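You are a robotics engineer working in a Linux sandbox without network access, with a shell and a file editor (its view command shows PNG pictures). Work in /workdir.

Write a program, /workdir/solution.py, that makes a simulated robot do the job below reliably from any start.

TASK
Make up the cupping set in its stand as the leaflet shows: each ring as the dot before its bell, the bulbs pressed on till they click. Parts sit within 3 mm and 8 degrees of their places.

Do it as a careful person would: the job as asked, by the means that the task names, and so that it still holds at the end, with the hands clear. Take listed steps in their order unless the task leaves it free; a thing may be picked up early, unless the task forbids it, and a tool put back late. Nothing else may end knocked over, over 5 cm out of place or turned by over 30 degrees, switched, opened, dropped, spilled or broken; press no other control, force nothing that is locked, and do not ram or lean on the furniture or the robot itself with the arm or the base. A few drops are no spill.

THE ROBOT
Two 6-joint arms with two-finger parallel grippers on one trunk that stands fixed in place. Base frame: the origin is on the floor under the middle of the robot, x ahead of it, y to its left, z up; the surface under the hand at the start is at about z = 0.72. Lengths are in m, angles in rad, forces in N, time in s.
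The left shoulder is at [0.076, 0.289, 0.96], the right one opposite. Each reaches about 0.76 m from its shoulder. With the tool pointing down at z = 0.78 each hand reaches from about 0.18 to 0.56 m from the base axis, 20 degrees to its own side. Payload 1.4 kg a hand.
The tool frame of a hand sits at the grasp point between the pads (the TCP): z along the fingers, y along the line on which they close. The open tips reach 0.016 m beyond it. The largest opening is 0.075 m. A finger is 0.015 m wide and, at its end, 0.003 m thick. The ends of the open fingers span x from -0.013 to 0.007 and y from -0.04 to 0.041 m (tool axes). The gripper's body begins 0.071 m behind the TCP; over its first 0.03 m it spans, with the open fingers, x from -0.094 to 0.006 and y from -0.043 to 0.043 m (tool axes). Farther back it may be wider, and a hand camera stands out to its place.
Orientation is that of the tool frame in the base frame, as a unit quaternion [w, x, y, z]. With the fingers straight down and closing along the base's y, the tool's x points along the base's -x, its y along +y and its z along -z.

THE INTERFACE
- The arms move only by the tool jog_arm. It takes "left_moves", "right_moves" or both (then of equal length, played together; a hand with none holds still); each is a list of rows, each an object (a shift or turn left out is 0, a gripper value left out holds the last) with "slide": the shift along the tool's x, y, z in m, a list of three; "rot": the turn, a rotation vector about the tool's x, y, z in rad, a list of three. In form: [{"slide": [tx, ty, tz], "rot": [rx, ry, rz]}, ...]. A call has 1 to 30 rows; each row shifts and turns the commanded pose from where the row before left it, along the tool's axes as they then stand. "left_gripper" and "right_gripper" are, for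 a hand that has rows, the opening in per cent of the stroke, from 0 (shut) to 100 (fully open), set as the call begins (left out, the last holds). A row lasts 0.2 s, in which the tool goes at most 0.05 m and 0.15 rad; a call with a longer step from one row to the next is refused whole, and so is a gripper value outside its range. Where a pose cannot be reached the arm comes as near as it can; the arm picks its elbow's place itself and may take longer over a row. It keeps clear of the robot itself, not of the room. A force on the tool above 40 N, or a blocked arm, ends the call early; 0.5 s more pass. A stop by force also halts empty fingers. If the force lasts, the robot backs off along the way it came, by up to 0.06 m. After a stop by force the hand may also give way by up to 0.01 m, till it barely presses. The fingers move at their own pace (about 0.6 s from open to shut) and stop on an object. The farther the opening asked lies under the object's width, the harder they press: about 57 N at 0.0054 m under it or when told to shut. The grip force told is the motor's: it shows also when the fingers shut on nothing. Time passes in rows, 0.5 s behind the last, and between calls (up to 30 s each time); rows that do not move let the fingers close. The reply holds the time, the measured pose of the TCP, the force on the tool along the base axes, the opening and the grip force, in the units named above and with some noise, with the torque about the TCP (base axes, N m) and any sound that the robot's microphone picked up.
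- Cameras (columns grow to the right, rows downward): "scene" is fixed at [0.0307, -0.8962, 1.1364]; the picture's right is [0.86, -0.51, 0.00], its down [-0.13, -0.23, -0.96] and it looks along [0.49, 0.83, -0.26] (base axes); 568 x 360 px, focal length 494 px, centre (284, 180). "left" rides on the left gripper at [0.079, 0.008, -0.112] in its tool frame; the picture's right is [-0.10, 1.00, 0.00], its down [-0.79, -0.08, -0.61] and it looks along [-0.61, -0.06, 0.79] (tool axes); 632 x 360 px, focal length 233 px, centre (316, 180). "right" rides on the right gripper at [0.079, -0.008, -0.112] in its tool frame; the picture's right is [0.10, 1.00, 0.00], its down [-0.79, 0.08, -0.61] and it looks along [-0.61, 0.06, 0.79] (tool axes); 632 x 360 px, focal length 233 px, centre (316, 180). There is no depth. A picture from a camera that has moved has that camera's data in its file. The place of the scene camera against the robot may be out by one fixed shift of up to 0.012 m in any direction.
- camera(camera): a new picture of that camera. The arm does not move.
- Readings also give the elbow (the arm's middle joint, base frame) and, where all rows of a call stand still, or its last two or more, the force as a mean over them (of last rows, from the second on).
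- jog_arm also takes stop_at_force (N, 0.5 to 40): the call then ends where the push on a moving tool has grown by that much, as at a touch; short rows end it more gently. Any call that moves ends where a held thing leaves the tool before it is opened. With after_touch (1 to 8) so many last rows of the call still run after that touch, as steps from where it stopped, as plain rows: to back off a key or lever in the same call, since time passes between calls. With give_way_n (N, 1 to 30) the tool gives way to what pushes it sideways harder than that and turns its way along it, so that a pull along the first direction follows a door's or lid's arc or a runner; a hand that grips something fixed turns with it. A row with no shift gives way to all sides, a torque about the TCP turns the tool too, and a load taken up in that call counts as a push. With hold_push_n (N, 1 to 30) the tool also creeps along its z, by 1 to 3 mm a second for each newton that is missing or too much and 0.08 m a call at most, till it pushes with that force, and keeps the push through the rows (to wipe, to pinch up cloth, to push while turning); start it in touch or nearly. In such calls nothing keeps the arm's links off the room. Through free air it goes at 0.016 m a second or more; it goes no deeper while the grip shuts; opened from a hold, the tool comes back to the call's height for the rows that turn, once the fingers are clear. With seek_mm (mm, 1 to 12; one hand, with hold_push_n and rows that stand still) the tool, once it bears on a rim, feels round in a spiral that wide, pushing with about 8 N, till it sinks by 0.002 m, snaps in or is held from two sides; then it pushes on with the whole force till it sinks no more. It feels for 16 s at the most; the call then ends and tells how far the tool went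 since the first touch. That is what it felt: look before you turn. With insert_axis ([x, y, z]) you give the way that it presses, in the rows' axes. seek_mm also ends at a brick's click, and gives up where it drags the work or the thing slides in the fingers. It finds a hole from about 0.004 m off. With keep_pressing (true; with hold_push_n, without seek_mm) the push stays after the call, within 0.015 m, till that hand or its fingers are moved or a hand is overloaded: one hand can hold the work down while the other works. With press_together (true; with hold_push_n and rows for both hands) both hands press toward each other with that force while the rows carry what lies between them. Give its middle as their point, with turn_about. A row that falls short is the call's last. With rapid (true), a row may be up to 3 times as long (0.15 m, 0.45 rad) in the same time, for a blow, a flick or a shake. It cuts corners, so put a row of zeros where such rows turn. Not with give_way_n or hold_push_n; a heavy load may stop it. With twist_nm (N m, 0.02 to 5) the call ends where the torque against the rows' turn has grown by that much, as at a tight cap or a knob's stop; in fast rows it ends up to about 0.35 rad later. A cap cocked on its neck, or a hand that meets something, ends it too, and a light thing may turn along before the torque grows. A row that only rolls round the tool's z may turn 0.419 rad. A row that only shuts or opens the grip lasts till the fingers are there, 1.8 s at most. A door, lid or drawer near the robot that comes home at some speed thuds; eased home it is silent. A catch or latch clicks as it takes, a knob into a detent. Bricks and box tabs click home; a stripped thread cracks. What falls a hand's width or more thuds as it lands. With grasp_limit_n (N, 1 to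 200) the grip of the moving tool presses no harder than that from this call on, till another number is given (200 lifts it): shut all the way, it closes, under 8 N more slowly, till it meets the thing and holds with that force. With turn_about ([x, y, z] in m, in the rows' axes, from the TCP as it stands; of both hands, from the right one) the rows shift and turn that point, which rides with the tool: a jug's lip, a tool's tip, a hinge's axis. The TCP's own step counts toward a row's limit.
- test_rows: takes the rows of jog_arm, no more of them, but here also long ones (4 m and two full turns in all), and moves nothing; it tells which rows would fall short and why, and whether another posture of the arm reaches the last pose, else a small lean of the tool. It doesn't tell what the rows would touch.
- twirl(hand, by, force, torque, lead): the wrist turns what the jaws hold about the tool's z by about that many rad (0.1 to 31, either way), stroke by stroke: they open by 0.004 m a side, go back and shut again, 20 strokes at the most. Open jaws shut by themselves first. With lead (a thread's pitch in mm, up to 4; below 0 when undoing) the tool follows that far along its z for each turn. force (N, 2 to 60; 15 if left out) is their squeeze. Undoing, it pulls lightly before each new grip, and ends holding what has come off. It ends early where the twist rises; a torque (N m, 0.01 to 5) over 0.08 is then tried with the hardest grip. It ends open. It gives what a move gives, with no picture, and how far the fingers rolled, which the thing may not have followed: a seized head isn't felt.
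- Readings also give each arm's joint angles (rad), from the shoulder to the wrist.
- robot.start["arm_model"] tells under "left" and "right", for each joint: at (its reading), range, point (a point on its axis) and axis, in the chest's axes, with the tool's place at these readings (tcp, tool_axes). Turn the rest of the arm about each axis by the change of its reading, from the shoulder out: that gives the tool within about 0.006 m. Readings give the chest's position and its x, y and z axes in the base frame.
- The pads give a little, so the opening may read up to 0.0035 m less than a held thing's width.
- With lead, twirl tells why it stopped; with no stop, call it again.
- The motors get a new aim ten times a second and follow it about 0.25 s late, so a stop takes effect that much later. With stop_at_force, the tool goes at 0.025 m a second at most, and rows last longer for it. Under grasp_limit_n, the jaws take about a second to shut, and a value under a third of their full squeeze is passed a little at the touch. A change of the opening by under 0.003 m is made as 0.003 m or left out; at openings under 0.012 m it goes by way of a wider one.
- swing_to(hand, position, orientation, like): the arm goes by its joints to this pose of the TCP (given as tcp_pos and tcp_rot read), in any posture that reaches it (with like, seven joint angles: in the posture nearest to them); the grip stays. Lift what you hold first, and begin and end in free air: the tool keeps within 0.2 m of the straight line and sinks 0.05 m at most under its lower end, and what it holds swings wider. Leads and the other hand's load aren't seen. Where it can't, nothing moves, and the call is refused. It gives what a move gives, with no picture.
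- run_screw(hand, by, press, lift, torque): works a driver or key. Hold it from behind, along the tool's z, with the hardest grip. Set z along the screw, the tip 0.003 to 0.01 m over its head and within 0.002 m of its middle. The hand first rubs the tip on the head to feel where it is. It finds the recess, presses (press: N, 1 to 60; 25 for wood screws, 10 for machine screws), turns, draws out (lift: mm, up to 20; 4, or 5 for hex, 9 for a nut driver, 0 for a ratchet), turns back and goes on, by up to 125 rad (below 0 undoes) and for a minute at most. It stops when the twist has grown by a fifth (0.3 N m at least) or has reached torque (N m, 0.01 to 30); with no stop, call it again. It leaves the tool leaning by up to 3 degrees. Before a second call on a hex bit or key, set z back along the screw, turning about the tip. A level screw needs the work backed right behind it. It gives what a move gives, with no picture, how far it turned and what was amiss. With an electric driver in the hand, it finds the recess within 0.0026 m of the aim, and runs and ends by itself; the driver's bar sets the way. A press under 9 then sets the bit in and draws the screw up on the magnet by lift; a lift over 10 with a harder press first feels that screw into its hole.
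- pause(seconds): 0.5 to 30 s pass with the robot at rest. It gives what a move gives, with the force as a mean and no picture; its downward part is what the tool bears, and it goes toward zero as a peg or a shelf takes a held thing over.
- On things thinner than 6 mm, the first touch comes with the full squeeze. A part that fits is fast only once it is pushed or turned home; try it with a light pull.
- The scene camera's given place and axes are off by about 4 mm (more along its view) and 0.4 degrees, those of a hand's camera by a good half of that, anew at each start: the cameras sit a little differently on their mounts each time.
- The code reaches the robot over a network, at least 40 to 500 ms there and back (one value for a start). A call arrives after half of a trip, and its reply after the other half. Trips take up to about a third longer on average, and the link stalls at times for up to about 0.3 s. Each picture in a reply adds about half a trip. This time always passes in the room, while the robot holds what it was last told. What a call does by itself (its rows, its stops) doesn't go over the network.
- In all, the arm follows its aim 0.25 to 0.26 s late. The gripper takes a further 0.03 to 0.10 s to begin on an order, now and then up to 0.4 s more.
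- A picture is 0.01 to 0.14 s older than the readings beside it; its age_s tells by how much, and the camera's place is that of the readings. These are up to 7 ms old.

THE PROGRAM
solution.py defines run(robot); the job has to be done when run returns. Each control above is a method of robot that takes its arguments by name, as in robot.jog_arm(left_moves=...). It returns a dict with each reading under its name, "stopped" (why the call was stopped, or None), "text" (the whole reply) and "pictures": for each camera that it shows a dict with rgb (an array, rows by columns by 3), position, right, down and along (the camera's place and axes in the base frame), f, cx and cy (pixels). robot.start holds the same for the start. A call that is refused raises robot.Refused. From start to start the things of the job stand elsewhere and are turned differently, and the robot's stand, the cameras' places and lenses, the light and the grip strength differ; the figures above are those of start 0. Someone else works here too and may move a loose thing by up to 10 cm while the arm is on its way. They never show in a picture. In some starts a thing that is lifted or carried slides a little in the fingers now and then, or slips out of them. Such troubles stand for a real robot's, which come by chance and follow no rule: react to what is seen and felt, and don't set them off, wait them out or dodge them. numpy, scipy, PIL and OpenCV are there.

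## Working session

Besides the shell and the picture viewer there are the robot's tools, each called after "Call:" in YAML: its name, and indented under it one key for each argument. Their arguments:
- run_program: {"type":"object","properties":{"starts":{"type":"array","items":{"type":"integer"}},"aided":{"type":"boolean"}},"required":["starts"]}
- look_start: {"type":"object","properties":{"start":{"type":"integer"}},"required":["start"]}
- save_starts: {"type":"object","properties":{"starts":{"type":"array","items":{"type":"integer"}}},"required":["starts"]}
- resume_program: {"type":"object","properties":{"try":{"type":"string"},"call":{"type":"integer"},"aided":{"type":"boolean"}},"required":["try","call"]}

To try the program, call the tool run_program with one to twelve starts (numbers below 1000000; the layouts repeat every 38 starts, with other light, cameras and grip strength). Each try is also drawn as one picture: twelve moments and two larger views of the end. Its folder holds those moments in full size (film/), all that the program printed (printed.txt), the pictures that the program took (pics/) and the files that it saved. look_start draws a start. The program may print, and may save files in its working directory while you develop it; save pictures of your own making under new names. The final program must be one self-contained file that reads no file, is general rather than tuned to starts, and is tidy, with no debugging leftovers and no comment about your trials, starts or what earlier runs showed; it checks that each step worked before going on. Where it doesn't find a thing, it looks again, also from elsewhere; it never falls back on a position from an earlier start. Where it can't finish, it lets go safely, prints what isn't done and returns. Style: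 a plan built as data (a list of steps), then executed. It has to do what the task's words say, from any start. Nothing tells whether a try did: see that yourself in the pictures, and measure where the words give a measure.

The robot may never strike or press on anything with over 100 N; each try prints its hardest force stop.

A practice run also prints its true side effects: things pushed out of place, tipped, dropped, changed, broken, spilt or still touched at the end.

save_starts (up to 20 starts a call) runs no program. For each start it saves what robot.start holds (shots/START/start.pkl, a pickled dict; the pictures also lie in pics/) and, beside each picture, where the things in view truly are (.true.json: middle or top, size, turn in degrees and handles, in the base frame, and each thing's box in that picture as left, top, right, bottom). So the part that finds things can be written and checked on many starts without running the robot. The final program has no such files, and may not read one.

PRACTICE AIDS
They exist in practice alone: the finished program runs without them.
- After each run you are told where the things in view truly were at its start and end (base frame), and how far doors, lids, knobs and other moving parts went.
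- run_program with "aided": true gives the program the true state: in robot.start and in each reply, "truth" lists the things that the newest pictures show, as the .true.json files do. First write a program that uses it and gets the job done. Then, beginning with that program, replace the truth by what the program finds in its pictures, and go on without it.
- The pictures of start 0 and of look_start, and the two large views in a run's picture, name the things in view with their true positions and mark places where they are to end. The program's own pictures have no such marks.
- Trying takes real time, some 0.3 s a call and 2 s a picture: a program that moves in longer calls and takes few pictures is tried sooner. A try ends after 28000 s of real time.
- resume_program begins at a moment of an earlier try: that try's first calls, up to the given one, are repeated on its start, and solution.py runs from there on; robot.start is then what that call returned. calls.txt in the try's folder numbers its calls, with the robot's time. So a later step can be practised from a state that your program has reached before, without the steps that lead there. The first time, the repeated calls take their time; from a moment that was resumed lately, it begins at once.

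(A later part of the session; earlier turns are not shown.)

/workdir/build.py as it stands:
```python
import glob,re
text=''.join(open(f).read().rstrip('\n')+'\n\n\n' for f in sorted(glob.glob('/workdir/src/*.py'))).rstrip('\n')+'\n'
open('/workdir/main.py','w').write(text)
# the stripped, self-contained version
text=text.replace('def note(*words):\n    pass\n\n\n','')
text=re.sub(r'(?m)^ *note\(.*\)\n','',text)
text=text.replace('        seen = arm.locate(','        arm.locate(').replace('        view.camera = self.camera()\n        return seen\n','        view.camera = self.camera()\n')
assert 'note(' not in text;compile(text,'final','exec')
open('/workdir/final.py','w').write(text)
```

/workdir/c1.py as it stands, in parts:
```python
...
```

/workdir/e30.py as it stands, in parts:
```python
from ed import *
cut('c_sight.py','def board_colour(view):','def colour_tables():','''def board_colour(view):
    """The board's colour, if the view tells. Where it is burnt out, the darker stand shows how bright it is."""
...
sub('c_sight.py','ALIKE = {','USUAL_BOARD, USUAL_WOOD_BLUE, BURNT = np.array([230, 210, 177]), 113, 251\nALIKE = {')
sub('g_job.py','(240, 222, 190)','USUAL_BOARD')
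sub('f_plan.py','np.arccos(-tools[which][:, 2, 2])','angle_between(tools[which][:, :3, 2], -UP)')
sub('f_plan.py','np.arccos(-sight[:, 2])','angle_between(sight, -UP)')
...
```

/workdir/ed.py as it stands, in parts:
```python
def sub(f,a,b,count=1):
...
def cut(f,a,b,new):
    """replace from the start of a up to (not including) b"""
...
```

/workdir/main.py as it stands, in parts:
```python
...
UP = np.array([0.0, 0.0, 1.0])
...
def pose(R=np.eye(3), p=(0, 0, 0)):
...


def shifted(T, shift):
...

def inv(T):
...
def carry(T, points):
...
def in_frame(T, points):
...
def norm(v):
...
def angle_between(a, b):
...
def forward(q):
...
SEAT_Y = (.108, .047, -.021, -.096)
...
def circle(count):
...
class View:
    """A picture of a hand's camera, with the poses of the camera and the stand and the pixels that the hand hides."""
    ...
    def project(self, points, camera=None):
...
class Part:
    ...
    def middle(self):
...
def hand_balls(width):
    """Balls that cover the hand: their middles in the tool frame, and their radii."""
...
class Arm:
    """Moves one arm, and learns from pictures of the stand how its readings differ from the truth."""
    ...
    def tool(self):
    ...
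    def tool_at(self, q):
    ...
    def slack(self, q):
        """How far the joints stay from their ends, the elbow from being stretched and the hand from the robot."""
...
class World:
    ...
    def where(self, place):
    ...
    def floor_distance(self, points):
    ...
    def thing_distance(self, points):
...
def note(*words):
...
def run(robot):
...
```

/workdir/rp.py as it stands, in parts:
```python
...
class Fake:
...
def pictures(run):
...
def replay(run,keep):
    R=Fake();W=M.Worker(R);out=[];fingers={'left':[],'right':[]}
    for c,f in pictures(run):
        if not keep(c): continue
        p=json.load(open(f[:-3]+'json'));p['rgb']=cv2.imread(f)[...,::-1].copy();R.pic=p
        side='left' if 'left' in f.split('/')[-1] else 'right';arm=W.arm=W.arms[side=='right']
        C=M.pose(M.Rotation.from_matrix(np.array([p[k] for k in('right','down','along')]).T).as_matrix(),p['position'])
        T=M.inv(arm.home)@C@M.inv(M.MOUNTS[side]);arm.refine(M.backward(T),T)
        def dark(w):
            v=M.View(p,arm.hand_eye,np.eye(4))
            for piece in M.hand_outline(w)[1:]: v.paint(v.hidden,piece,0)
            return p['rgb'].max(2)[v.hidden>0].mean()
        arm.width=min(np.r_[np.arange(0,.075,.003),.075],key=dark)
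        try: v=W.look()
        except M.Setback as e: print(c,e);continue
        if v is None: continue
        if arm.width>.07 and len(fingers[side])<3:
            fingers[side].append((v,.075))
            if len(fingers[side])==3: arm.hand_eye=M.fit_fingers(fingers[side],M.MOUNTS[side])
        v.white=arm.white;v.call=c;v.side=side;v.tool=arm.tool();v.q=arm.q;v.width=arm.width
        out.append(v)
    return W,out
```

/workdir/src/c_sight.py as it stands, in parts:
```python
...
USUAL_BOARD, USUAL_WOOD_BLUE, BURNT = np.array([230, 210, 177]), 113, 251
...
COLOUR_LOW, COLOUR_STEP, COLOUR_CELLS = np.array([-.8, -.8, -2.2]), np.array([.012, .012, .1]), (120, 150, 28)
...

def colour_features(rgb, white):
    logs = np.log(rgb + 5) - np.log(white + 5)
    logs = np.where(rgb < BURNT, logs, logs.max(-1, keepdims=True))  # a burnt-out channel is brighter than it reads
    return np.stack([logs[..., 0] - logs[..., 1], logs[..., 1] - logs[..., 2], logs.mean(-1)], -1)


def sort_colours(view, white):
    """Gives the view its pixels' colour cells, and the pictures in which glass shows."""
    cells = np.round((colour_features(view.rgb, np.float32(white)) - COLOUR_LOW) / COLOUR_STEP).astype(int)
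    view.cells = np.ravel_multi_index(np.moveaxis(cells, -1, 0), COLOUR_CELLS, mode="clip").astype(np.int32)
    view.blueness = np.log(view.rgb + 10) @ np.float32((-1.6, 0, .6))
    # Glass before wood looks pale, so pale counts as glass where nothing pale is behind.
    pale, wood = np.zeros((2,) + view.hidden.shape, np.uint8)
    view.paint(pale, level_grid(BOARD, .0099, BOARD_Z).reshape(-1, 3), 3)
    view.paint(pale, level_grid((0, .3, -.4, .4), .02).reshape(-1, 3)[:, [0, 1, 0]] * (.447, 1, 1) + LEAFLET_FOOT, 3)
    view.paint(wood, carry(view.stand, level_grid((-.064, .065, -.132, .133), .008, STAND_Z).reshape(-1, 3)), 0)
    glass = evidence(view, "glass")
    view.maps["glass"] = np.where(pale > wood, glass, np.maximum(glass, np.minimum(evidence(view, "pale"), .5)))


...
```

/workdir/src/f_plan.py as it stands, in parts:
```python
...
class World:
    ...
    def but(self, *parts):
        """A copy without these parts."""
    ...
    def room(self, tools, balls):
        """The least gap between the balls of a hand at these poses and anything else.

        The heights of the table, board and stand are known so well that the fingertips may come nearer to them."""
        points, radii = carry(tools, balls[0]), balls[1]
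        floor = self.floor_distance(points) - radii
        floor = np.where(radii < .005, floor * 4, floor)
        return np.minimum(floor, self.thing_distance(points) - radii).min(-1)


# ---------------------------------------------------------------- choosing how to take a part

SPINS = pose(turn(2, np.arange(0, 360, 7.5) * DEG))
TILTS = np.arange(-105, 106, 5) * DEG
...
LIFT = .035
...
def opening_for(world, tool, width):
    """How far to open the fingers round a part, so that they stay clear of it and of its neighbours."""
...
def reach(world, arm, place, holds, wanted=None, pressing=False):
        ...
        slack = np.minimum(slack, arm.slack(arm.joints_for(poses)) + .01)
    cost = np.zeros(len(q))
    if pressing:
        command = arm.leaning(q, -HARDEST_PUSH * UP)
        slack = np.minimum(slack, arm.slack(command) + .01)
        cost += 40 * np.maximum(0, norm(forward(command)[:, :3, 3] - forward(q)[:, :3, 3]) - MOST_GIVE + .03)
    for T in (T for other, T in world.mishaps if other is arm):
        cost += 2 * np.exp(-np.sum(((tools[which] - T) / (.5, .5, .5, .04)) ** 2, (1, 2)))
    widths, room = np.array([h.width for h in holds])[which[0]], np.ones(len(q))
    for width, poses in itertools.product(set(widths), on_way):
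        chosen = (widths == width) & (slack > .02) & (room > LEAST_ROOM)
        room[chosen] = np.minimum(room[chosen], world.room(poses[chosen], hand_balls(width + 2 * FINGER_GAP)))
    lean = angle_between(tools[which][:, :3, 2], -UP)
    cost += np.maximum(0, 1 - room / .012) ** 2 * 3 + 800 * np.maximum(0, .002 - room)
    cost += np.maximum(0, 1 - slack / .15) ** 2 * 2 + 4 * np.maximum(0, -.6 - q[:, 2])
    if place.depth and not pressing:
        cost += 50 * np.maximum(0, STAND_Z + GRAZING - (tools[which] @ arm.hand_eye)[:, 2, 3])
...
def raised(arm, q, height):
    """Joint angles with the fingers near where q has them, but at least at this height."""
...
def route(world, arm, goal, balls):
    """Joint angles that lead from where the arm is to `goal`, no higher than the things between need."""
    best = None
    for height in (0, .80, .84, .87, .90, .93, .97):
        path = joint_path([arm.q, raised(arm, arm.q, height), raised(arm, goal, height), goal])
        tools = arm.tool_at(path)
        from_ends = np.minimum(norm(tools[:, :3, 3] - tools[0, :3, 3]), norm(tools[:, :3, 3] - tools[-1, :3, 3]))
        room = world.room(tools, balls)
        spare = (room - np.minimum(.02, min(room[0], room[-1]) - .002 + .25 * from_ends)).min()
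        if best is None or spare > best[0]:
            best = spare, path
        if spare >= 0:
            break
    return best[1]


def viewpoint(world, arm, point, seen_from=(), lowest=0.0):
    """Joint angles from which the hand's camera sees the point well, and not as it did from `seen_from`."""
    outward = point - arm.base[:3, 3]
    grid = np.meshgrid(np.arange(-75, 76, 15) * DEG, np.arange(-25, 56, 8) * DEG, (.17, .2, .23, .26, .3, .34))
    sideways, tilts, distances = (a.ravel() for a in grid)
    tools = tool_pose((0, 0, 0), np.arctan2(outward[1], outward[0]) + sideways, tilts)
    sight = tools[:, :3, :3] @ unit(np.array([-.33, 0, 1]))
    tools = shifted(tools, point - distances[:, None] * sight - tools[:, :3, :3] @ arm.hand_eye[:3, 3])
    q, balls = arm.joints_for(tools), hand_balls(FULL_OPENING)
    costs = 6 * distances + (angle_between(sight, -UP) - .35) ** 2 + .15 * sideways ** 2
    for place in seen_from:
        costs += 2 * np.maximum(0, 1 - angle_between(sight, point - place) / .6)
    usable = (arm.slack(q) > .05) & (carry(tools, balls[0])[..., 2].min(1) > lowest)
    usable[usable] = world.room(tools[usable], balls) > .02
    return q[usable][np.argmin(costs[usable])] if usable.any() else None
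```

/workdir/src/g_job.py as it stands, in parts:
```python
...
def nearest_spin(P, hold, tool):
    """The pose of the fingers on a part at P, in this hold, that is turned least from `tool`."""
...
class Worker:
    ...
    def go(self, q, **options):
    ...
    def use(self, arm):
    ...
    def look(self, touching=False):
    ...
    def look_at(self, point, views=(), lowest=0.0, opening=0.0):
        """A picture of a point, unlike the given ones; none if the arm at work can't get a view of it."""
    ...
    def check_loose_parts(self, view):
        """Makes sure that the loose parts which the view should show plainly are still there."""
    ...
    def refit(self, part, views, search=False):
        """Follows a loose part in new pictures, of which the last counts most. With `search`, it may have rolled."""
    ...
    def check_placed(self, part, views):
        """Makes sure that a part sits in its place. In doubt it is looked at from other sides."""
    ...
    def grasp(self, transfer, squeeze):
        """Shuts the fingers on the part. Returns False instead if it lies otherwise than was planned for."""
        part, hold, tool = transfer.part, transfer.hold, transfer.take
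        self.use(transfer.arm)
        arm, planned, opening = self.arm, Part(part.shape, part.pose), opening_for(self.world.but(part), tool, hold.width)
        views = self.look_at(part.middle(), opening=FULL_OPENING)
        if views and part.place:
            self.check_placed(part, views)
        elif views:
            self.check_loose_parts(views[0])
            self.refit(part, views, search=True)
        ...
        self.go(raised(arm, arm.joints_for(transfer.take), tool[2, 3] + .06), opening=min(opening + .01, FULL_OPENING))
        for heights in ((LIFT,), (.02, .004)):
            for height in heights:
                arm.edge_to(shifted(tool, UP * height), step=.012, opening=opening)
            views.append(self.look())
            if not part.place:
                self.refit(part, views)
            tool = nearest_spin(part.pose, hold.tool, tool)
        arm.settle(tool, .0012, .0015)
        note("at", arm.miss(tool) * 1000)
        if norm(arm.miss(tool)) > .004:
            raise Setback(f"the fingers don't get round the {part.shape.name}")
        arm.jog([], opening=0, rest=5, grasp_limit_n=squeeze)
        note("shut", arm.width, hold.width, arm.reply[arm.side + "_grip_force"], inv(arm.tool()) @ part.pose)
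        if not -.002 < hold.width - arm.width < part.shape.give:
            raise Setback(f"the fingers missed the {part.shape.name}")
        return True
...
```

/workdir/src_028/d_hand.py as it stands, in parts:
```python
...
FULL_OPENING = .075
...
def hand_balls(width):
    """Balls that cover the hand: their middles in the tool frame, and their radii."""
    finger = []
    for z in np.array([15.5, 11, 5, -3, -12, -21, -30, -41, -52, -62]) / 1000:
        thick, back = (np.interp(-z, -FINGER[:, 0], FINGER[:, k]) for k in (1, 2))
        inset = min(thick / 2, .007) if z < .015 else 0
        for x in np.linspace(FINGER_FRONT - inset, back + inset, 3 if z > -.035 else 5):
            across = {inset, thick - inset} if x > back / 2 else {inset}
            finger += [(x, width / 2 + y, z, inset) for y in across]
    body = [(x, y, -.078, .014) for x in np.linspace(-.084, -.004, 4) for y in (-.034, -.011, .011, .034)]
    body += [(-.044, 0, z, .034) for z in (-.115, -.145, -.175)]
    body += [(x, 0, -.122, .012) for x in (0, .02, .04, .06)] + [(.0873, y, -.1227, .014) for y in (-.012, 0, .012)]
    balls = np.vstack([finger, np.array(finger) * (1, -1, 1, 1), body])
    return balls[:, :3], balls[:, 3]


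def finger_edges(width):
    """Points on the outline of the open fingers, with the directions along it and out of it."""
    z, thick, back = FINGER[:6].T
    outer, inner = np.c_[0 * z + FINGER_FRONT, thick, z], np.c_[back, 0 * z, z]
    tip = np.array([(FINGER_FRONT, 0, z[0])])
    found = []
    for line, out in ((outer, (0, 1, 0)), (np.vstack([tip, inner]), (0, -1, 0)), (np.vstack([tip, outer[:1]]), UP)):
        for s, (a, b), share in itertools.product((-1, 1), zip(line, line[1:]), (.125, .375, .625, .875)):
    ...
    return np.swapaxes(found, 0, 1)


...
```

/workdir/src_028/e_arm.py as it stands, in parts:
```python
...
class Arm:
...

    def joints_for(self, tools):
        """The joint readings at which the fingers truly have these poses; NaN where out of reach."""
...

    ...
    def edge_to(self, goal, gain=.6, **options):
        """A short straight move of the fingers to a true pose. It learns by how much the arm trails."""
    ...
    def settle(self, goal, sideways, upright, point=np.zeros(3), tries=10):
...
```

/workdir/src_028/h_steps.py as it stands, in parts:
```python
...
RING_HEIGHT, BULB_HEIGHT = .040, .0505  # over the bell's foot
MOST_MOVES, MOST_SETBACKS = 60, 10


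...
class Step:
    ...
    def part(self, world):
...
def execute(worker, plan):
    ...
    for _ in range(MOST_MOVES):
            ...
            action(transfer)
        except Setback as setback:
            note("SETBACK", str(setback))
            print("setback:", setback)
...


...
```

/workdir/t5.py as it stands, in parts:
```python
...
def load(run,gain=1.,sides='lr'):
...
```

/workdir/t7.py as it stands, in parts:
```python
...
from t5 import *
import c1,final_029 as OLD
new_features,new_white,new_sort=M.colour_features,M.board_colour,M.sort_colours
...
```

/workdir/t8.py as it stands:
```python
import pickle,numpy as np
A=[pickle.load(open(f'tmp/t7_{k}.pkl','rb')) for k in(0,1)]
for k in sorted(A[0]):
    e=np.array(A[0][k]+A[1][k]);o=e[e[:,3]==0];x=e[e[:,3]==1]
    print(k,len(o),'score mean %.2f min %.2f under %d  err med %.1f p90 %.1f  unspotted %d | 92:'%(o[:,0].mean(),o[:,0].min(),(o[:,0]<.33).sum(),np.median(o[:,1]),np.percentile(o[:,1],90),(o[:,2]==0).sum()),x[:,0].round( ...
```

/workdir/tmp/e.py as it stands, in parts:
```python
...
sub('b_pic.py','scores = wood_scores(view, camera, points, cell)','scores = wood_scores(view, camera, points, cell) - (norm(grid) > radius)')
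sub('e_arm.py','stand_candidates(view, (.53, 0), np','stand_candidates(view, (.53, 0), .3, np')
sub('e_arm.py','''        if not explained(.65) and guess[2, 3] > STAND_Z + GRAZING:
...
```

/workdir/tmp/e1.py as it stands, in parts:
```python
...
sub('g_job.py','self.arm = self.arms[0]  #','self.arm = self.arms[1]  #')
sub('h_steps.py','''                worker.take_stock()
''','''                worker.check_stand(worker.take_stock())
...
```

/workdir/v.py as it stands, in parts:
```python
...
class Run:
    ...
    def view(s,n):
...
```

```bash
cd /workdir && grep -n "def stand_at" -A8 sim.py; sed -i 's/^import c1,final_029 as OLD/import c1,sim,final_029 as OLD\nc1.stand_xy=lambda s:np.r_[sim.stand_at(s)[:2],0]/' t7.py; time (python t7.py 0 & python t7.py 1; wait); python t8.py
```

```text
25:def stand_at(s): return np.r_[STANDS[s%38],0]/100 if s%38 in STANDS else stand_of(layout(s%38))
26-def setup(s):
27-    T=layout(s);S=stand_at(s);w=World([])
28-    w.parts=[Part(shape_of(t['name']),part_pose(t,shape_of(t['name']),S)) for t in T if shape_of(t['name'])]
29-    class R: start=pickle.load(open(f'shots/{s}/start.pkl','rb'))
30-    arms=[Arm(R,h) for h in SIDES]
31-    for a in arms: a.base=shifted(a.home,-S)
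32-    return w,arms,S
(0, 'brown', 'old') 20 score mean 0.55 min 0.47 under 0  err med 0.7 p90 1.1  unspotted 0 | 92: [0.57] [1.]
(0, 'brown', 'unclip') 20 score mean 0.55 min 0.47 under 0  err med 0.7 p90 1.1  unspotted 0 | 92: [0.53] [1.]
(0, 'brown', 'unclip+b') 20 score mean 0.55 min 0.47 under 0  err med 0.7 p90 1.1  unspotted 0 | 92: [0.53] [1.]
(0, 'brown', 'white') 20 score mean 0.55 min 0.47 under 0  err med 0.7 p90 1.1  unspotted 0 | 92: [0.53] [1.]
(0, 'glass', 'old') 80 score mean 0.61 min 0.03 under 7  err med 0.6 p90 1.4  unspotted 0 | 92: [0.09 0.37 0.61 0.65] [1. 0. 0. 1.]
(0, 'glass', 'unclip') 80 score mean 0.61 min 0.03 under 7  err med 0.6 p90 1.4  unspotted 0 | 92: [0.09 0.47 0.63 0.65] [1. 1. 1. 1.]
(0, 'glass', 'unclip+b') 80 score mean 0.61 min 0.03 under 7  err med 0.6 p90 1.3  unspotted 0 | 92: [0.1  0.7  0.66 0.63] [1. 1. 1. 1.]
(0, 'glass', 'white') 80 score mean 0.61 min 0.03 under 7  err med 0.6 p90 1.4  unspotted 0 | 92: [0.09 0.42 0.62 0.65] [0. 1. 1. 1.]
(0, 'jade', 'old') 20 score mean 0.59 min 0.42 under 0  err med 0.4 p90 1.0  unspotted 0 | 92: [0.41] [1.]
(0, 'jade', 'unclip') 20 score mean 0.59 min 0.40 under 0  err med 0.4 p90 1.0  unspotted 0 | 92: [0.51] [1.]
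(0, 'jade', 'unclip+b') 20 score mean 0.59 min 0.40 under 0  err med 0.4 p90 1.0  unspotted 0 | 92: [0.51] [1.]
(0, 'jade', 'white') 20 score mean 0.59 min 0.40 under 0  err med 0.4 p90 1.0  unspotted 0 | 92: [0.49] [1.]
(0, 'pink', 'old') 80 score mean 0.66 min 0.12 under 3  err med 1.1 p90 5.7  unspotted 0 | 92: [0.66 0.65 0.59 0.41] [1. 1. 1. 1.]
(0, 'pink', 'unclip') 80 score mean 0.66 min 0.12 under 3  err med 1.1 p90 5.7  unspotted 0 | 92: [0.65 0.72 0.56 0.38] [1. 1. 1. 1.]
(0, 'pink', 'unclip+b') 80 score mean 0.66 min 0.12 under 3  err med 1.1 p90 5.7  unspotted 0 | 92: [0.65 0.72 0.56 0.38] [1. 1. 1. 1.]
(0, 'pink', 'white') 80 score mean 0.66 min 0.12 under 3  err med 1.1 p90 5.7  unspotted 0 | 92: [0.61 0.63 0.54 0.39] [1. 1. 1. 1.]
(255, 'brown', 'old') 20 score mean 0.48 min 0.36 under 0  err med 0.6 p90 1.1  unspotted 0 | 92: [0.47] [1.]
(255, 'brown', 'unclip') 20 score mean 0.57 min 0.46 under 0  err med 0.6 p90 1.0  unspotted 0 | 92: [0.52] [1.]
(255, 'brown', 'unclip+b') 20 score mean 0.57 min 0.46 under 0  err med 0.6 p90 1.0  unspotted 0 | 92: [0.52] [1.]
(255, 'brown', 'white') 20 score mean 0.57 min 0.46 under 0  err med 0.6 p90 1.0  unspotted 0 | 92: [0.51] [1.]
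(255, 'glass', 'old') 80 score mean 0.17 min 0.03 under 77  err med 0.9 p90 2.8  unspotted 80 | 92: [0.06 0.2  0.25 0.21] [0. 0. 0. 0.]
(255, 'glass', 'unclip') 80 score mean 0.28 min 0.03 under 46  err med 0.9 p90 2.8  unspotted 12 | 92: [0.06 0.26 0.38 0.36] [0. 0. 0. 0.]
(255, 'glass', 'unclip+b') 80 score mean 0.54 min 0.04 under 7  err med 0.7 p90 1.7  unspotted 12 | 92: [0.08 0.33 0.58 0.6 ] [0. 0. 0. 0.]
(255, 'glass', 'white') 80 score mean 0.21 min 0.01 under 69  err med 0.9 p90 2.8  unspotted 17 | 92: [0.07 0.23 0.31 0.26] [0. 0. 0. 0.]
(255, 'jade', 'old') 20 score mean 0.43 min 0.30 under 2  err med 0.4 p90 1.5  unspotted 0 | 92: [0.51] [1.]
(255, 'jade', 'unclip') 20 score mean 0.52 min 0.34 under 0  err med 0.5 p90 0.8  unspotted 0 | 92: [0.51] [1.]
(255, 'jade', 'unclip+b') 20 score mean 0.52 min 0.34 under 0  err med 0.5 p90 0.8  unspotted 0 | 92: [0.51] [1.]
(255, 'jade', 'white') 20 score mean 0.51 min 0.31 under 1  err med 0.5 p90 0.9  unspotted 0 | 92: [0.51] [1.]
(255, 'pink', 'old') 80 score mean 0.45 min 0.09 under 16  err med 1.2 p90 5.6  unspotted 6 | 92: [0.37 0.54 0.42 0.28] [1. 1. 1. 1.]
(255, 'pink', 'unclip') 80 score mean 0.49 min 0.11 under 9  err med 1.2 p90 5.5  unspotted 1 | 92: [0.41 0.56 0.48 0.29] [1. 1. 1. 1.]
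(255, 'pink', 'unclip+b') 80 score mean 0.49 min 0.11 under 9  err med 1.2 p90 5.5  unspotted 1 | 92: [0.41 0.56 0.48 0.29] [1. 1. 1. 1.]
(255, 'pink', 'white') 80 score mean 0.40 min 0.11 under 21  err med 1.2 p90 5.6  unspotted 9 | 92: [0.36 0.51 0.37 0.25] [1. 1. 1. 1.]
real	3m3.726s
user	5m54.535s
sys	0m0.914s
```

```bash
cd /workdir && cat > e31.py <<'EOF'
from ed import *
cut('c_sight.py','def colour_features(rgb, white):','    # Glass before wood','''def sort_colours(view, white):
    """Gives the view its pixels' colour cells, and the pictures in which glass shows."""
    white = np.float32(white + 5)
    shares = (view.rgb + 5) / white
    shares = np.where(view.rgb < BURNT, shares, shares.max(2, keepdims=True))  # burnt out, it is brighter than it reads
    colours = np.log(shares) @ np.float32([(1, 0, 1 / 3), (-1, 1, 1 / 3), (0, -1, 1 / 3)])
    cells = np.round((colours - COLOUR_LOW) / COLOUR_STEP).astype(int)
    view.cells = np.ravel_multi_index(np.moveaxis(cells, -1, 0), COLOUR_CELLS, mode="clip").astype(np.int32)
    view.blueness = np.log(shares * white + 5) @ np.float32((-1.6, 0, .6))
''')
EOF
PYTHONPATH=. python e31.py; python build.py
cat > k2.py <<'EOF'
"""least room of the hand's bulk (body, stalk, camera) per move, from the logged looks"""
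import sys,glob,pickle,re,numpy as np,main as M
SH={s.name:s for s in [M.BOTTLE,M.MUSHROOM,M.BULB]+M.BELLS+M.RINGS}
b,r=M.hand_balls(.04);k=r>.01;b,r=b[k],r[k];allm=[]
for d in sorted(sum([glob.glob(f'runs/{x}_*') for x in sys.argv[1:]],[])):
    try: calls,views,notes,S=pickle.load(open(d+'/log.pkl','rb'))
    except Exception: continue
    moves=[(int(l.split()[0]),l.split('===== ')[1].strip()) for l in open(d+'/out.txt') if '=====' in l]
    best={}
    for v in views:
        T=v['C']@M.inv(v['hand_eye']);parts=[M.Part(SH[n],p) for n,p,_ in v['parts'] if p is not None]
        W=M.World([p for p in parts if M.norm(p.middle()-T[:3,3])>.042]);W.stand=v['stand']
        pts=M.carry(T,b);f=W.floor_distance(pts)-r;t=W.thing_distance(pts)-r
        g=np.minimum(f,t);i=np.argmin(g);m=[x for x in moves if x[0]<v['n']][-1:]
        if m and (m[0] not in best or g[i]<best[m[0]][0]): best[m[0]]=(g[i],v['n'],'cam' if b[i,0]>.07 else 'stalk' if b[i,0]>=0 else 'body','floor' if f[i]<t[i] else 'thing',v['held'])
    for m,x in best.items():
        allm.append(x[0])
        if x[0]<.006: print(d[5:],m[1][:62],'| %.0fmm'%(x[0]*1000),*x[1:])
print(len(allm),np.histogram(np.array(allm)*1000,[-20,0,3,6,9,12,20,999])[0])
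EOF
python k2.py 025 026 028
```

```text
025_start13 mushroom right grip 39 55/-44 55/13 to [ 44. -60.] cost 3.8 cp | 5mm 158 cam floor mushroom
025_start2 medium bell right grip 15 50/-40 50/27 to [-180.   60.] cost 3 | 1mm 69 cam floor medium bell
025_start35 tiny bell left grip 15 57/42 45/-22 to [-22. 108.] cost 3.1 cp | 5mm 274 cam floor tiny bell
025_start4 tiny bell right grip 15 54/-8 40/-31 to [-22. 108.] cost 2.7 c | -3mm 264 cam floor tiny bell
026_start16 tiny bell left grip 15 53/49 45/-33 to [-22. 108.] cost 5.4 cp | -2mm 395 cam floor tiny bell
026_start17 mushroom left grip 39 40/-30 40/-33 to [ 44. -60.] cost 3.0 cp | 1mm 83 body thing mushroom
562 [  2   2   2  11  16  67 462]
```

```bash
cd /workdir && rm -f tmp/a.png; awk '$1>=299 && $1<=318' runs/028_start53/out.txt | cut -c1-150; python - <<'EOF'
import subprocess,rp
fs=[]
for run in('029_start89','029_start92'):
    L=[l.split() for l in open(f'runs/{run}/calls.txt')];k=0;P=rp.pictures(run)
    for i,l in enumerate(L):
        if l[3]=='camera':
            if k>=12 and float(L[i-k+9][1])-float(L[i-k-1][1])<9.5:
                print(run,L[i-k-1]);fs+=[p for c,p in P if c<=int(L[i-k-1][0])][-3:]
            k=0
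        else: k+=1
subprocess.run(['python','mont.py','tmp/a.png','3','1']+fs)
EOF
```

```text
299 506s placed yellow ring at [-27.6 108.6  69.5] t1 err [-0.6  0.6  1.5] true t1 60/60 0.61 1.0 
299 506s ===== blue ring left grip 5 4/3 5/-32 to [-22. -21.] cost 2.3 cpu 93
301 515s refit blue ring at [-115.1  -13.    15.2] t11 err [-0.1 -0.   0.2] true t8 78/100 0.77 1.0 
304 519s refit blue ring at [-115.   -12.9   15.4] t12 err [0.  0.1 0.4] true t8 80/100 0.76 1.0 
307 522s refit blue ring at [-115.2  -13.    15.4] t12 err [-0.2  0.   0.4] true t8 80/100 0.74 1.0 
317 531s at [-2.5  0.8 -7. ]
317 531s SETBACK the fingers don't get round the blue ring
029_start89 ['590', '892.4', 's', 'camera']
029_start92 ['1489', '3410.3', 's', 'camera']
```

View /workdir/tmp/a.png

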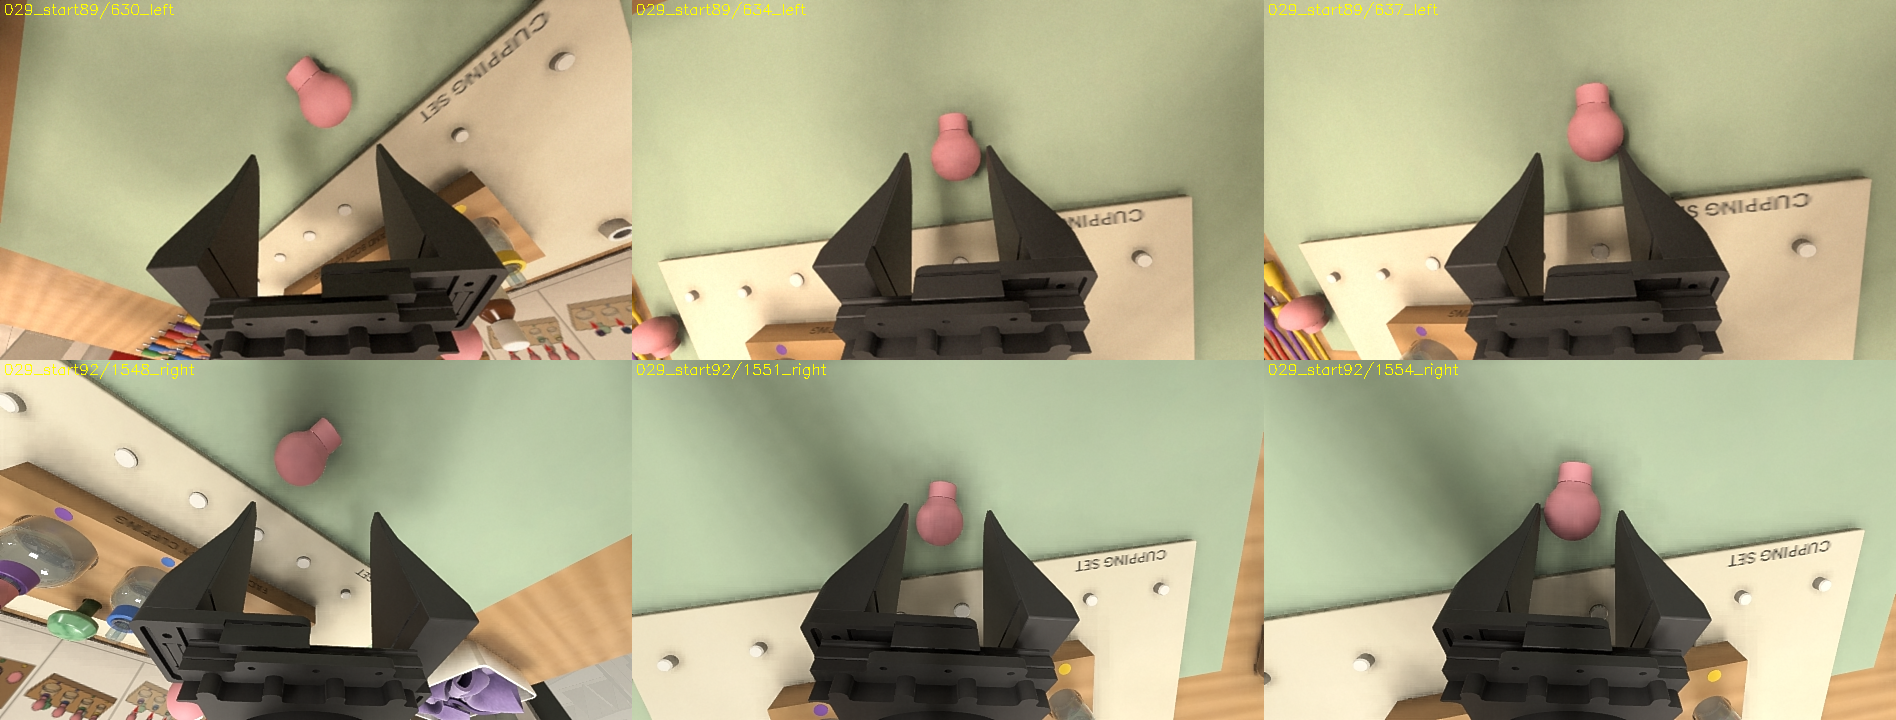

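```bash
cd /workdir && cat > t9.py <<'EOF'
from rp import *
for run,last in (('029_start89',590),('029_start92',1489)):
    W,V=replay(run,lambda c:c<=30 or last-70<=c<=last)
    arm=W.arm
    for v in V[-2:]:
        b,r=M.hand_balls(.048);pts=M.carry(v.tool,b);f=W.world.floor_distance(pts)-r;i=np.argmin(f)
        k=b[:,2]<-.04;j=np.flatnonzero(k)[np.argmin(f[k])]
        print(run,v.call,v.side,'tcp',v.tool[:3,3]*1000,'lean %.0f'%np.degrees(np.arccos(-v.tool[2,2])),'floor gap %.1f'%(f[i]*1000),b[i]*1000,'rear %.1f'%(f[j]*1000),b[j]*1000,pts[j]*1000,'\n  q',np.degrees(v.q),'true',np.degrees(v.q+arm.faults[6:12]),'slack %.3f'%arm.slack(v.q))
print(np.degrees(M.LOW),np.degrees(M.HIGH))
EOF
python t9.py
```

```text
029_start89 587 left tcp [-201.2   94.6  776.7] lean 28 floor gap 38.1 [-4.8 24.  15.5] rear 38.6 [-81.  31. -52.] [-102.6  116.3  782.7] 
  q [-33.3  69.9 -38.7 -12.5 -18.4  21.3] true [-33.3  71.2 -40.1  -7.8 -18.4  22.1] slack 0.102
029_start89 590 left tcp [-188.3   86.   763.1] lean 24 floor gap 23.5 [-4.8 24.  15.5] rear 24.7 [-81.  31. -52.] [-90.5 108.4 775.1] 
  q [-33.4  69.5 -36.5 -19.3 -18.7  21.5] true [-33.4  70.8 -37.9 -14.7 -18.6  22.3] slack 0.219
029_start92 1486 right tcp [-197.    19.7  781. ] lean 26 floor gap 43.8 [ -4.8 -24.   15.5] rear 44.4 [-81.  31. -52.] [-97.3  30.9 793.9] 
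  q [ 24.2  58.6 -17.  -22.8  17.1 -29.9] true [ 24.2  59.5 -18.  -20.4  17.5 -31.7] slack 0.321
029_start92 1489 right tcp [-187.1   20.4  751.8] lean 23 floor gap 14.0 [ -4.8 -24.   15.5] rear 20.9 [-81.  31. -52.] [-88.2  30.1 770.8] 
  q [ 24.   60.3 -14.8 -30.2  16.4 -30.7] true [ 24.   61.1 -15.8 -27.8  16.8 -32.4] slack 0.412
[-143.2  -87.9  -87.9 -178.   -87.7 -118. ] [143.2 118.   85.   -2.   87.7 118. ]
```

```bash
cd /workdir && cat > t9.py <<'EOF'
from rp import *
for run,last in (('029_start89',590),('029_start92',1489)):
    W,V=replay(run,lambda c:c<=30 or last-70<=c<=last)
    for v in V[-2:]:
        b,r=M.hand_balls(.048)
        for y in M.SEAT_Y[:3]:
            c=M.in_frame(v.tool,M.carry(v.stand,np.array([[M.SEAT_X,y,.745+.0535+.029]]))[0]);g=M.norm(b-c)-r-.018;i=np.argmin(g)
            print(run,v.call,'seat',y,'bulb centre in tool',c*1000,'gap %.1f'%(g[i]*1000),b[i]*1000)
EOF
python t9.py; rm -f tmp/a.png; python - <<'EOF'
import cv2,numpy as np
ims=[cv2.imread(f) for f in('runs/029_start92/film/04_513s.png','runs/029_start80/film/06_550s.png','runs/029_start92/film/01_60s.png')]
c=[ims[0][40:340,330:568],ims[1][0:300,40:278],ims[2][40:340,130:368]]
cv2.imwrite('tmp/a.png',cv2.resize(np.hstack(c),None,fx=2.4,fy=2.4,interpolation=cv2.INTER_CUBIC))
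EOF
```

```text
029_start89 587 seat 0.108 bulb centre in tool [-132.3   25.6 -128.2] gap 38.1 [-84.  34. -78.]
029_start89 587 seat 0.047 bulb centre in tool [-141.2  -34.6 -125.2] gap 42.2 [-84. -34. -78.]
029_start89 587 seat -0.021 bulb centre in tool [-151.2 -101.8 -121.8] gap 73.1 [-84. -34. -78.]
029_start89 590 seat 0.108 bulb centre in tool [-123.    29.7 -126.6] gap 30.4 [-84.  34. -78.]
029_start89 590 seat 0.047 bulb centre in tool [-133.   -30.2 -120.7] gap 33.2 [-84. -34. -78.]
029_start89 590 seat -0.021 bulb centre in tool [-144.3  -97.  -114.2] gap 62.4 [-84. -34. -78.]
029_start92 1486 seat 0.108 bulb centre in tool [-122.1  122.5 -104.3] gap 67.9 [-84.  34. -78.]
029_start92 1486 seat 0.047 bulb centre in tool [-131.2   62.7 -112. ] gap 32.9 [-84.  34. -78.]
029_start92 1486 seat -0.021 bulb centre in tool [-141.3   -4.  -120.6] gap 39.8 [-84. -11. -78.]
029_start92 1489 seat 0.108 bulb centre in tool [-107.7  124.3 -117.5] gap 69.4 [-84.  34. -78.]
029_start92 1489 seat 0.047 bulb centre in tool [-117.2   64.7 -126.1] gap 34.0 [-84.  34. -78.]
029_start92 1489 seat -0.021 bulb centre in tool [-127.8   -1.8 -135.8] gap 32.4 [ -44.    0. -145.]
```

View /workdir/tmp/a.png

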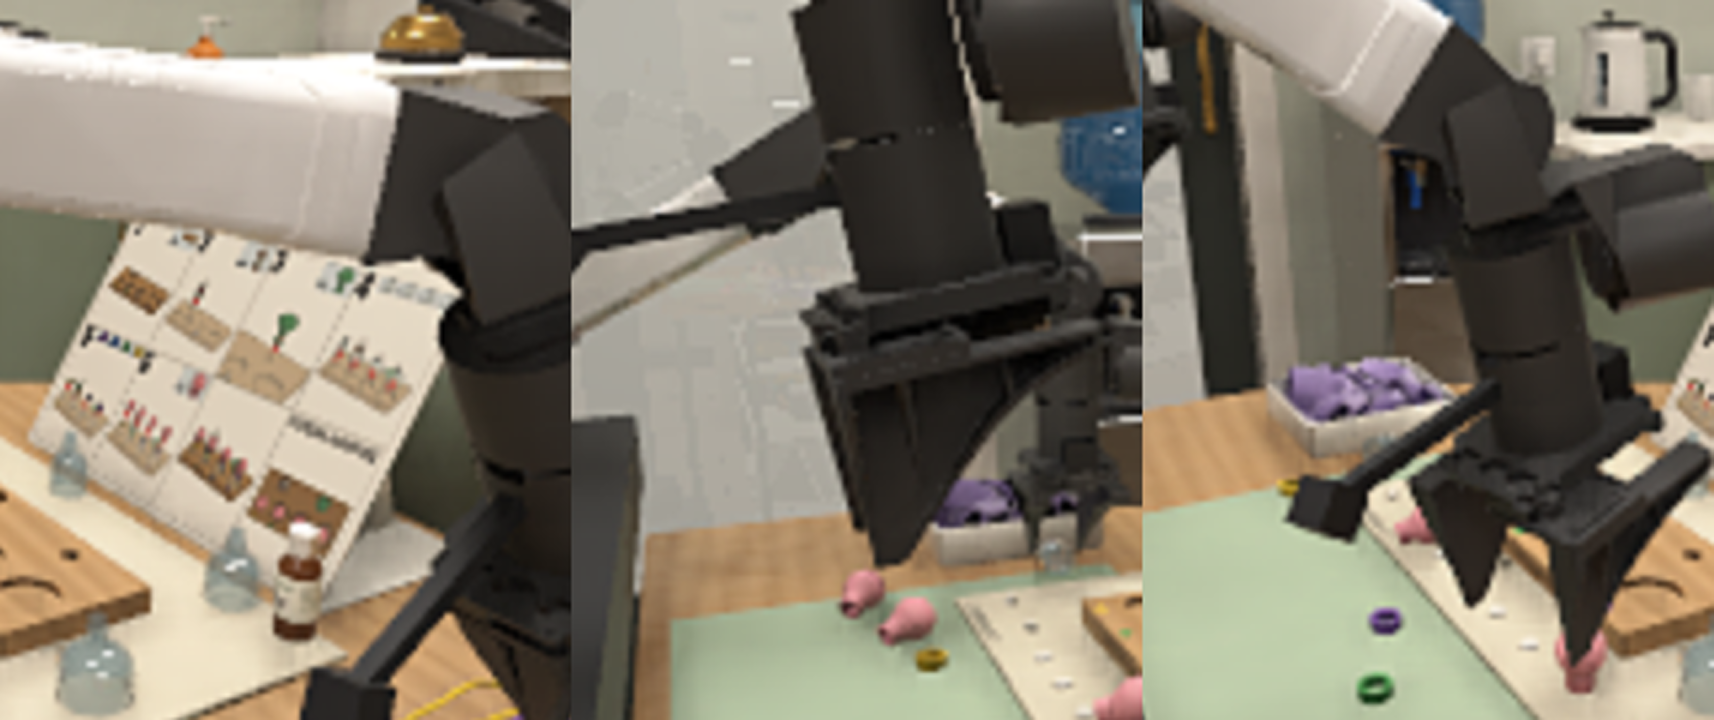

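```bash
cd /workdir; cat > t9.py <<'EOF'
from rp import *
for run,last in (('029_start89',590),('029_start92',1489)):
    W,V=replay(run,lambda c:c<=30 or last-70<=c<=last);arm=W.arm
    for v in V[-2:]:
        T=arm.tool_at(np.r_[v.q[:4],-arm.faults[10:12]])
        print(run,v.call,[M.in_frame(T,M.carry(v.stand,np.array([[M.SEAT_X,y,.745+.0535+.029]]))[0])*1000 for y in M.SEAT_Y[:3]])
ims=[]
for s in(0,1,2):
    st=pickle.load(open(f'shots/{s}/start.pkl','rb'));Fake.start=st;a=M.Arm(Fake(),'right');p=st['pictures']['scene']
    v=M.View(p,M.pose(np.array([p[k] for k in('right','down','along')]).T,p['position']),np.eye(4))
    T=a.home@M.forward(a.q*(1,1,1,1,0,0));im=cv2.resize(np.clip(p['rgb'][...,::-1]*1.8,0,255).astype(np.uint8),None,fx=4,fy=4,interpolation=cv2.INTER_CUBIC)
    c=M.circle(60)*.029
    for ring,col in [(c+(-.044,0,z),(0,255,0)) for z in(-.095,-.135,-.18)]+[(c[:,[2,0,1]]+(x,0,-.1664),(0,0,255)) for x in(-.08,-.132)]:
        cv2.polylines(im,[(v.project(M.carry(T,ring))*4).astype(np.int32)],True,col,1)
    x=int(v.project(T[:3,3])[0]*4);ims.append(im[:640,max(0,x-180):max(0,x-180)+520])
cv2.imwrite('tmp/a.png',np.hstack(ims))
EOF
rm -f tmp/a.png; python t9.py
```

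```text
029_start89 587 [array([-116. ,   41.2, -112.5]), array([-146.9,   -9.7, -125.8]), array([-181.4,  -66.4, -140.7])]
029_start89 590 [array([-105.6,   42. , -113.2]), array([-137.7,   -8.7, -123.8]), array([-173.4,  -65.4, -135.7])]
029_start92 1486 [array([-175. ,   78.8, -126.6]), array([-151.4,   23.3, -117.6]), array([-125. ,  -38.5, -107.6])]
029_start92 1489 [array([-165.6,   81.1, -140.8]), array([-141.7,   25.5, -133.3]), array([-115. ,  -36.5, -124.9])]
```

View /workdir/tmp/a.png

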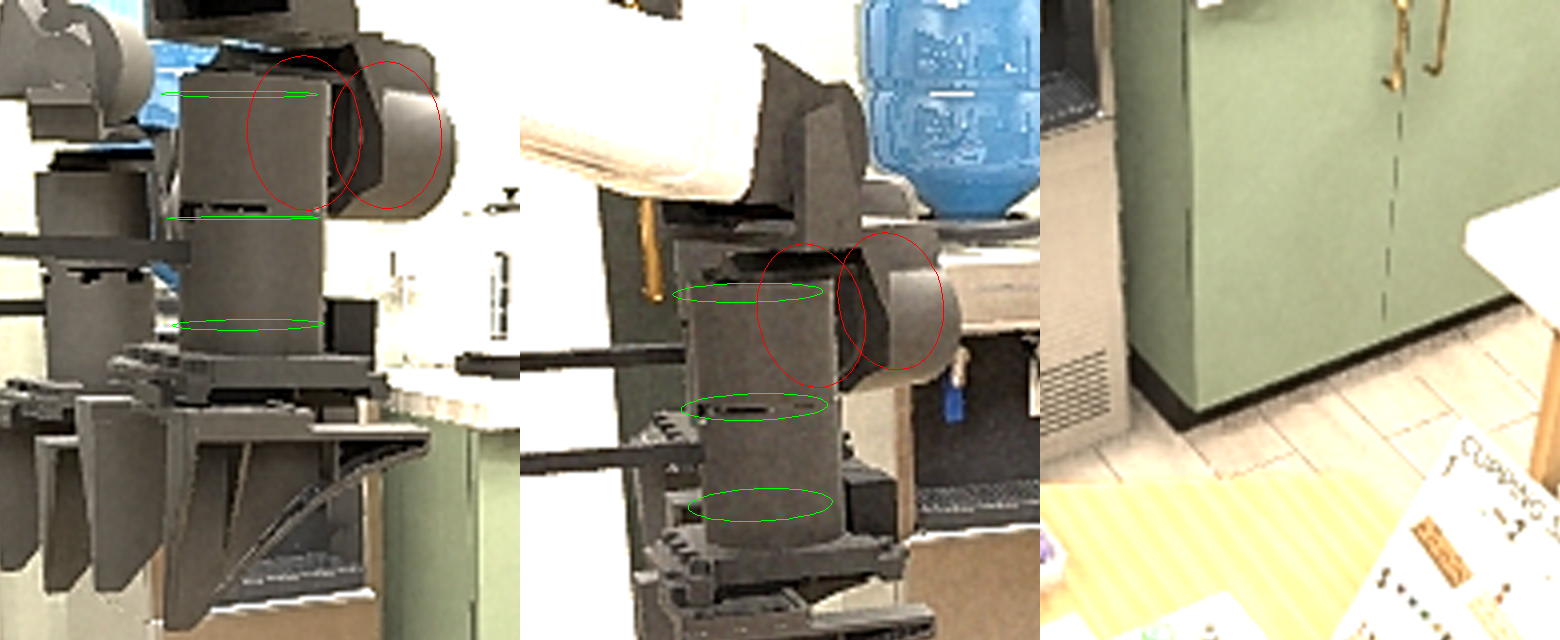

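```bash
cd /workdir && cat > e32.py <<'EOF'
from ed import *
sub('d_hand.py','''    body += [(-.044, 0, z, .034) for z in (-.115, -.145, -.175)]
''','''    body += [(-.044, 0, z, .034) for z in (-.115, -.145, -.175)] + [(-.08, 0, -.097, .014)]
''')
sub('d_hand.py','(.0873, y, -.1227, .014)','(.0873, y, -.1227, .017)')
sub('d_hand.py','''def finger_edges(width):''','''def wrist_balls():
    """Balls that cover the wrist and the motor that stands out from it, with the last two joints straight."""
    motor = [(x, y, z - .1664, .015) for x in (-.097, -.123) for y, z, _ in .019 * circle(8)]
    balls = np.array(motor + [(-.105, 0, -.19, .028), (-.044, 0, -.205, .036), (-.044, 0, -.24, .042)])
    return balls[:, :3], balls[:, 3]


def finger_edges(width):''')
sub('e_arm.py','''    def joints_for(self, tools):''','''    def wrist_at(self, q):
        """The pose that the fingers would have with the last two joints straight."""
        return self.tool_at(np.where(np.arange(6) < 4, q, -self.faults[6:12]))

    def joints_for(self, tools):''')
sub('f_plan.py','''        return np.minimum(floor, self.thing_distance(points) - radii).min(-1)
''','''        return np.minimum(floor, self.thing_distance(points) - radii).min(-1)

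    def room_at(self, arm, q, balls):
        """The room that the balls of a hand and its wrist have at these joint angles."""
        return np.minimum(self.room(arm.tool_at(q), balls), self.room(arm.wrist_at(q), wrist_balls()))
''')
sub('f_plan.py','''np.array([h.width for h in holds])[which[0]], np.ones(len(q))''','''np.array([h.width for h in holds])[which[0]], world.room(arm.wrist_at(q), wrist_balls())''')
sub('f_plan.py','''        room = world.room(tools, balls)
''','''        room = world.room_at(arm, path, balls)
''')
sub('f_plan.py','world.room(tools[usable], balls) > .02','world.room_at(arm, q[usable], balls) > .02')
cut('g_job.py','''        part, hold, tool = transfer.part, transfer.hold, transfer.take''','''        arm.settle(tool, .0012''','''        arm, part, hold, tool = transfer.arm, transfer.part, transfer.hold, transfer.take
        planned, opening = Part(part.shape, part.pose), opening_for(self.world.but(part), tool, hold.width)

        def room(tool):
            return self.world.but(part).room_at(arm, arm.joints_for(tool), hand_balls(opening))

        enough = min(room(tool), .009) - .003
        self.use(arm)
        views = self.look_at(part.middle(), opening=FULL_OPENING)
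        if views and part.place:
            self.check_placed(part, views)
        elif views:
            self.check_loose_parts(views[0])
            self.refit(part, views, search=True)
        tool = nearest_spin(part.pose, hold.tool, tool)
        if (norm(part.middle() - planned.middle()) > .006 or angle_between(part.pose[:3, 2], planned.pose[:3, 2]) > .25
                or not room(tool) > enough):
            return False
        self.go(raised(arm, arm.joints_for(tool), tool[2, 3] + .06), opening=min(opening + .01, FULL_OPENING))
        for heights in ((LIFT,), (.02, .004)):
            for height in heights:
                arm.edge_to(shifted(tool, UP * height), step=.012, opening=opening)
            views.append(self.look())
            if not part.place:
                self.refit(part, views)
            following = nearest_spin(part.pose, hold.tool, tool)
            tool = following if room(following) > enough else pose(tool[:3, :3], following[:3, 3])
''')
sub('h_steps.py','''MOST_MOVES, MOST_SETBACKS = 60, 10
''','''MOST_MOVES, MOST_SETBACKS = 70, 12
TROUBLE = Setback, ValueError  # a fit that breaks down raises the latter
''')
sub('h_steps.py','''        except Setback as setback:
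            print("setback:"''','''        except TROUBLE as setback:
            print("setback:"''')
EOF
PYTHONPATH=. python e32.py; sed -n 108,145p src/h_steps.py; python build.py; cat p1.py
```

```text
MISSING h_steps.py         except Setback as setback:
            print("setback:"
                vacant = [Part(s.shape, world.where(s.place)) for s in plan if s.action == "put" and not s.done(world)]
                worker.check_stand(worker.take_stock(vacant))
                upset = False
            left = [step for step in plan if not step.done(world)]
            if not left:
                worker.check_stand(worker.survey([(SEAT_X, .03)]))
                return
            action, transfer = next_move(worker, left)
            action(transfer)
        except Setback as setback:
            note("SETBACK", str(setback))
            print("setback:", setback)
            if transfer:
                world.mishaps.append((transfer.arm, transfer.leave if worker.held else transfer.take))
            setbacks, upset = setbacks + 1, True
            if setbacks > MOST_SETBACKS:
                break
    if upset:
        worker.free_hand()


def run(robot):
    worker, plan = Worker(robot), []
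    try:
        plan = make_plan(ring_order(worker.first_look()))
        execute(worker, plan)
    except Setback as setback:
        print("can't go on:", setback)
    with contextlib.suppress(Setback):
        worker.park()
    for step in plan:
        if not step.done(worker.world):
            print("not done:", step.action, step.name)
    if not plan:
        print("not done: any part of the cupping set")
from sim import *
import sys
class Wk:
    move='move';press='press'
def trial(s,verbose=False):
    w,arms,S=setup(s);out=[];t0=time.time();W=Wk();W.world,W.arms,W.arm=w,arms,arms[0]
    for p,r in zip([p for p in w.parts if p.shape.bore],RINGS): p.shape=r
    plan=make_plan(RINGS)
    for it in range(28):
        left=[x for x in plan if not x.done(w)]
        if not left: break
        try: action,t=next_move(W,left)
        except Setback as e:
            out.append('!'+str(e))
            for x in [x for x in left if x.stage==left[0].stage][:1]:
                p=next((p for p in w.parts if p.shape is x.shape and not p.place),None) or x.part(w)
                if p is None: plan.remove(x);continue
                p.place=x.place;p.pose=w.where(x.place);p.clicked=x.action=='press'
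            continue
        l=lambda X:np.arccos(-X[2,2])/DEG
        out.append('%s%s:%s%d,%d(%.1f)'%('P' if action=='press' else '' if t.place.depth else '>',t.part.shape.name[:3],t.arm.side[0],l(t.take),l(t.leave),t.cost))
        t.part.pose=w.where(t.place);W.arm=t.arm;t.part.clicked=action=='press'
        if t.place.depth: t.part.place=t.place
    print(s,len(w.parts),'%.0fs'%(time.time()-t0),' '.join(o for o in out if verbose or o[0] in '>!' or float(o.split('(')[1][:-1])>2.9),flush=True)
if __name__=='__main__':
    for s in sys.argv[1:]: trial(int(s.rstrip('v')),s[-1]=='v')
```

```bash
cd /workdir && cat > e33.py <<'EOF'
from ed import *
sub('h_steps.py','''        except Setback as setback:
            note(''','''        except TROUBLE as setback:
            note(''')
sub('h_steps.py','''    except Setback as setback:
        print("can't''','''    except TROUBLE as setback:
        print("can't''')
EOF
PYTHONPATH=. python e33.py; python build.py; head -5 sim.py; (python p1.py $(seq 0 2 37) > tmp/p1a.txt 2>&1 & python p1.py $(seq 1 2 37) > tmp/p1b.txt 2>&1; wait); sort -n tmp/p1a.txt tmp/p1b.txt
```

```text
# offline stand-ins for planning tests
from main import *
def bend(a,b): return Rotation.from_rotvec(unit(np.cross(a,b))*angle_between(a,b)).as_matrix()
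import json,pickle,time
np.set_printoptions(precision=3,suppress=True,linewidth=170)
Still running in the background as job /tmp/bash_jobs.1000/842c0f3f56f8 (pid 4975).
```

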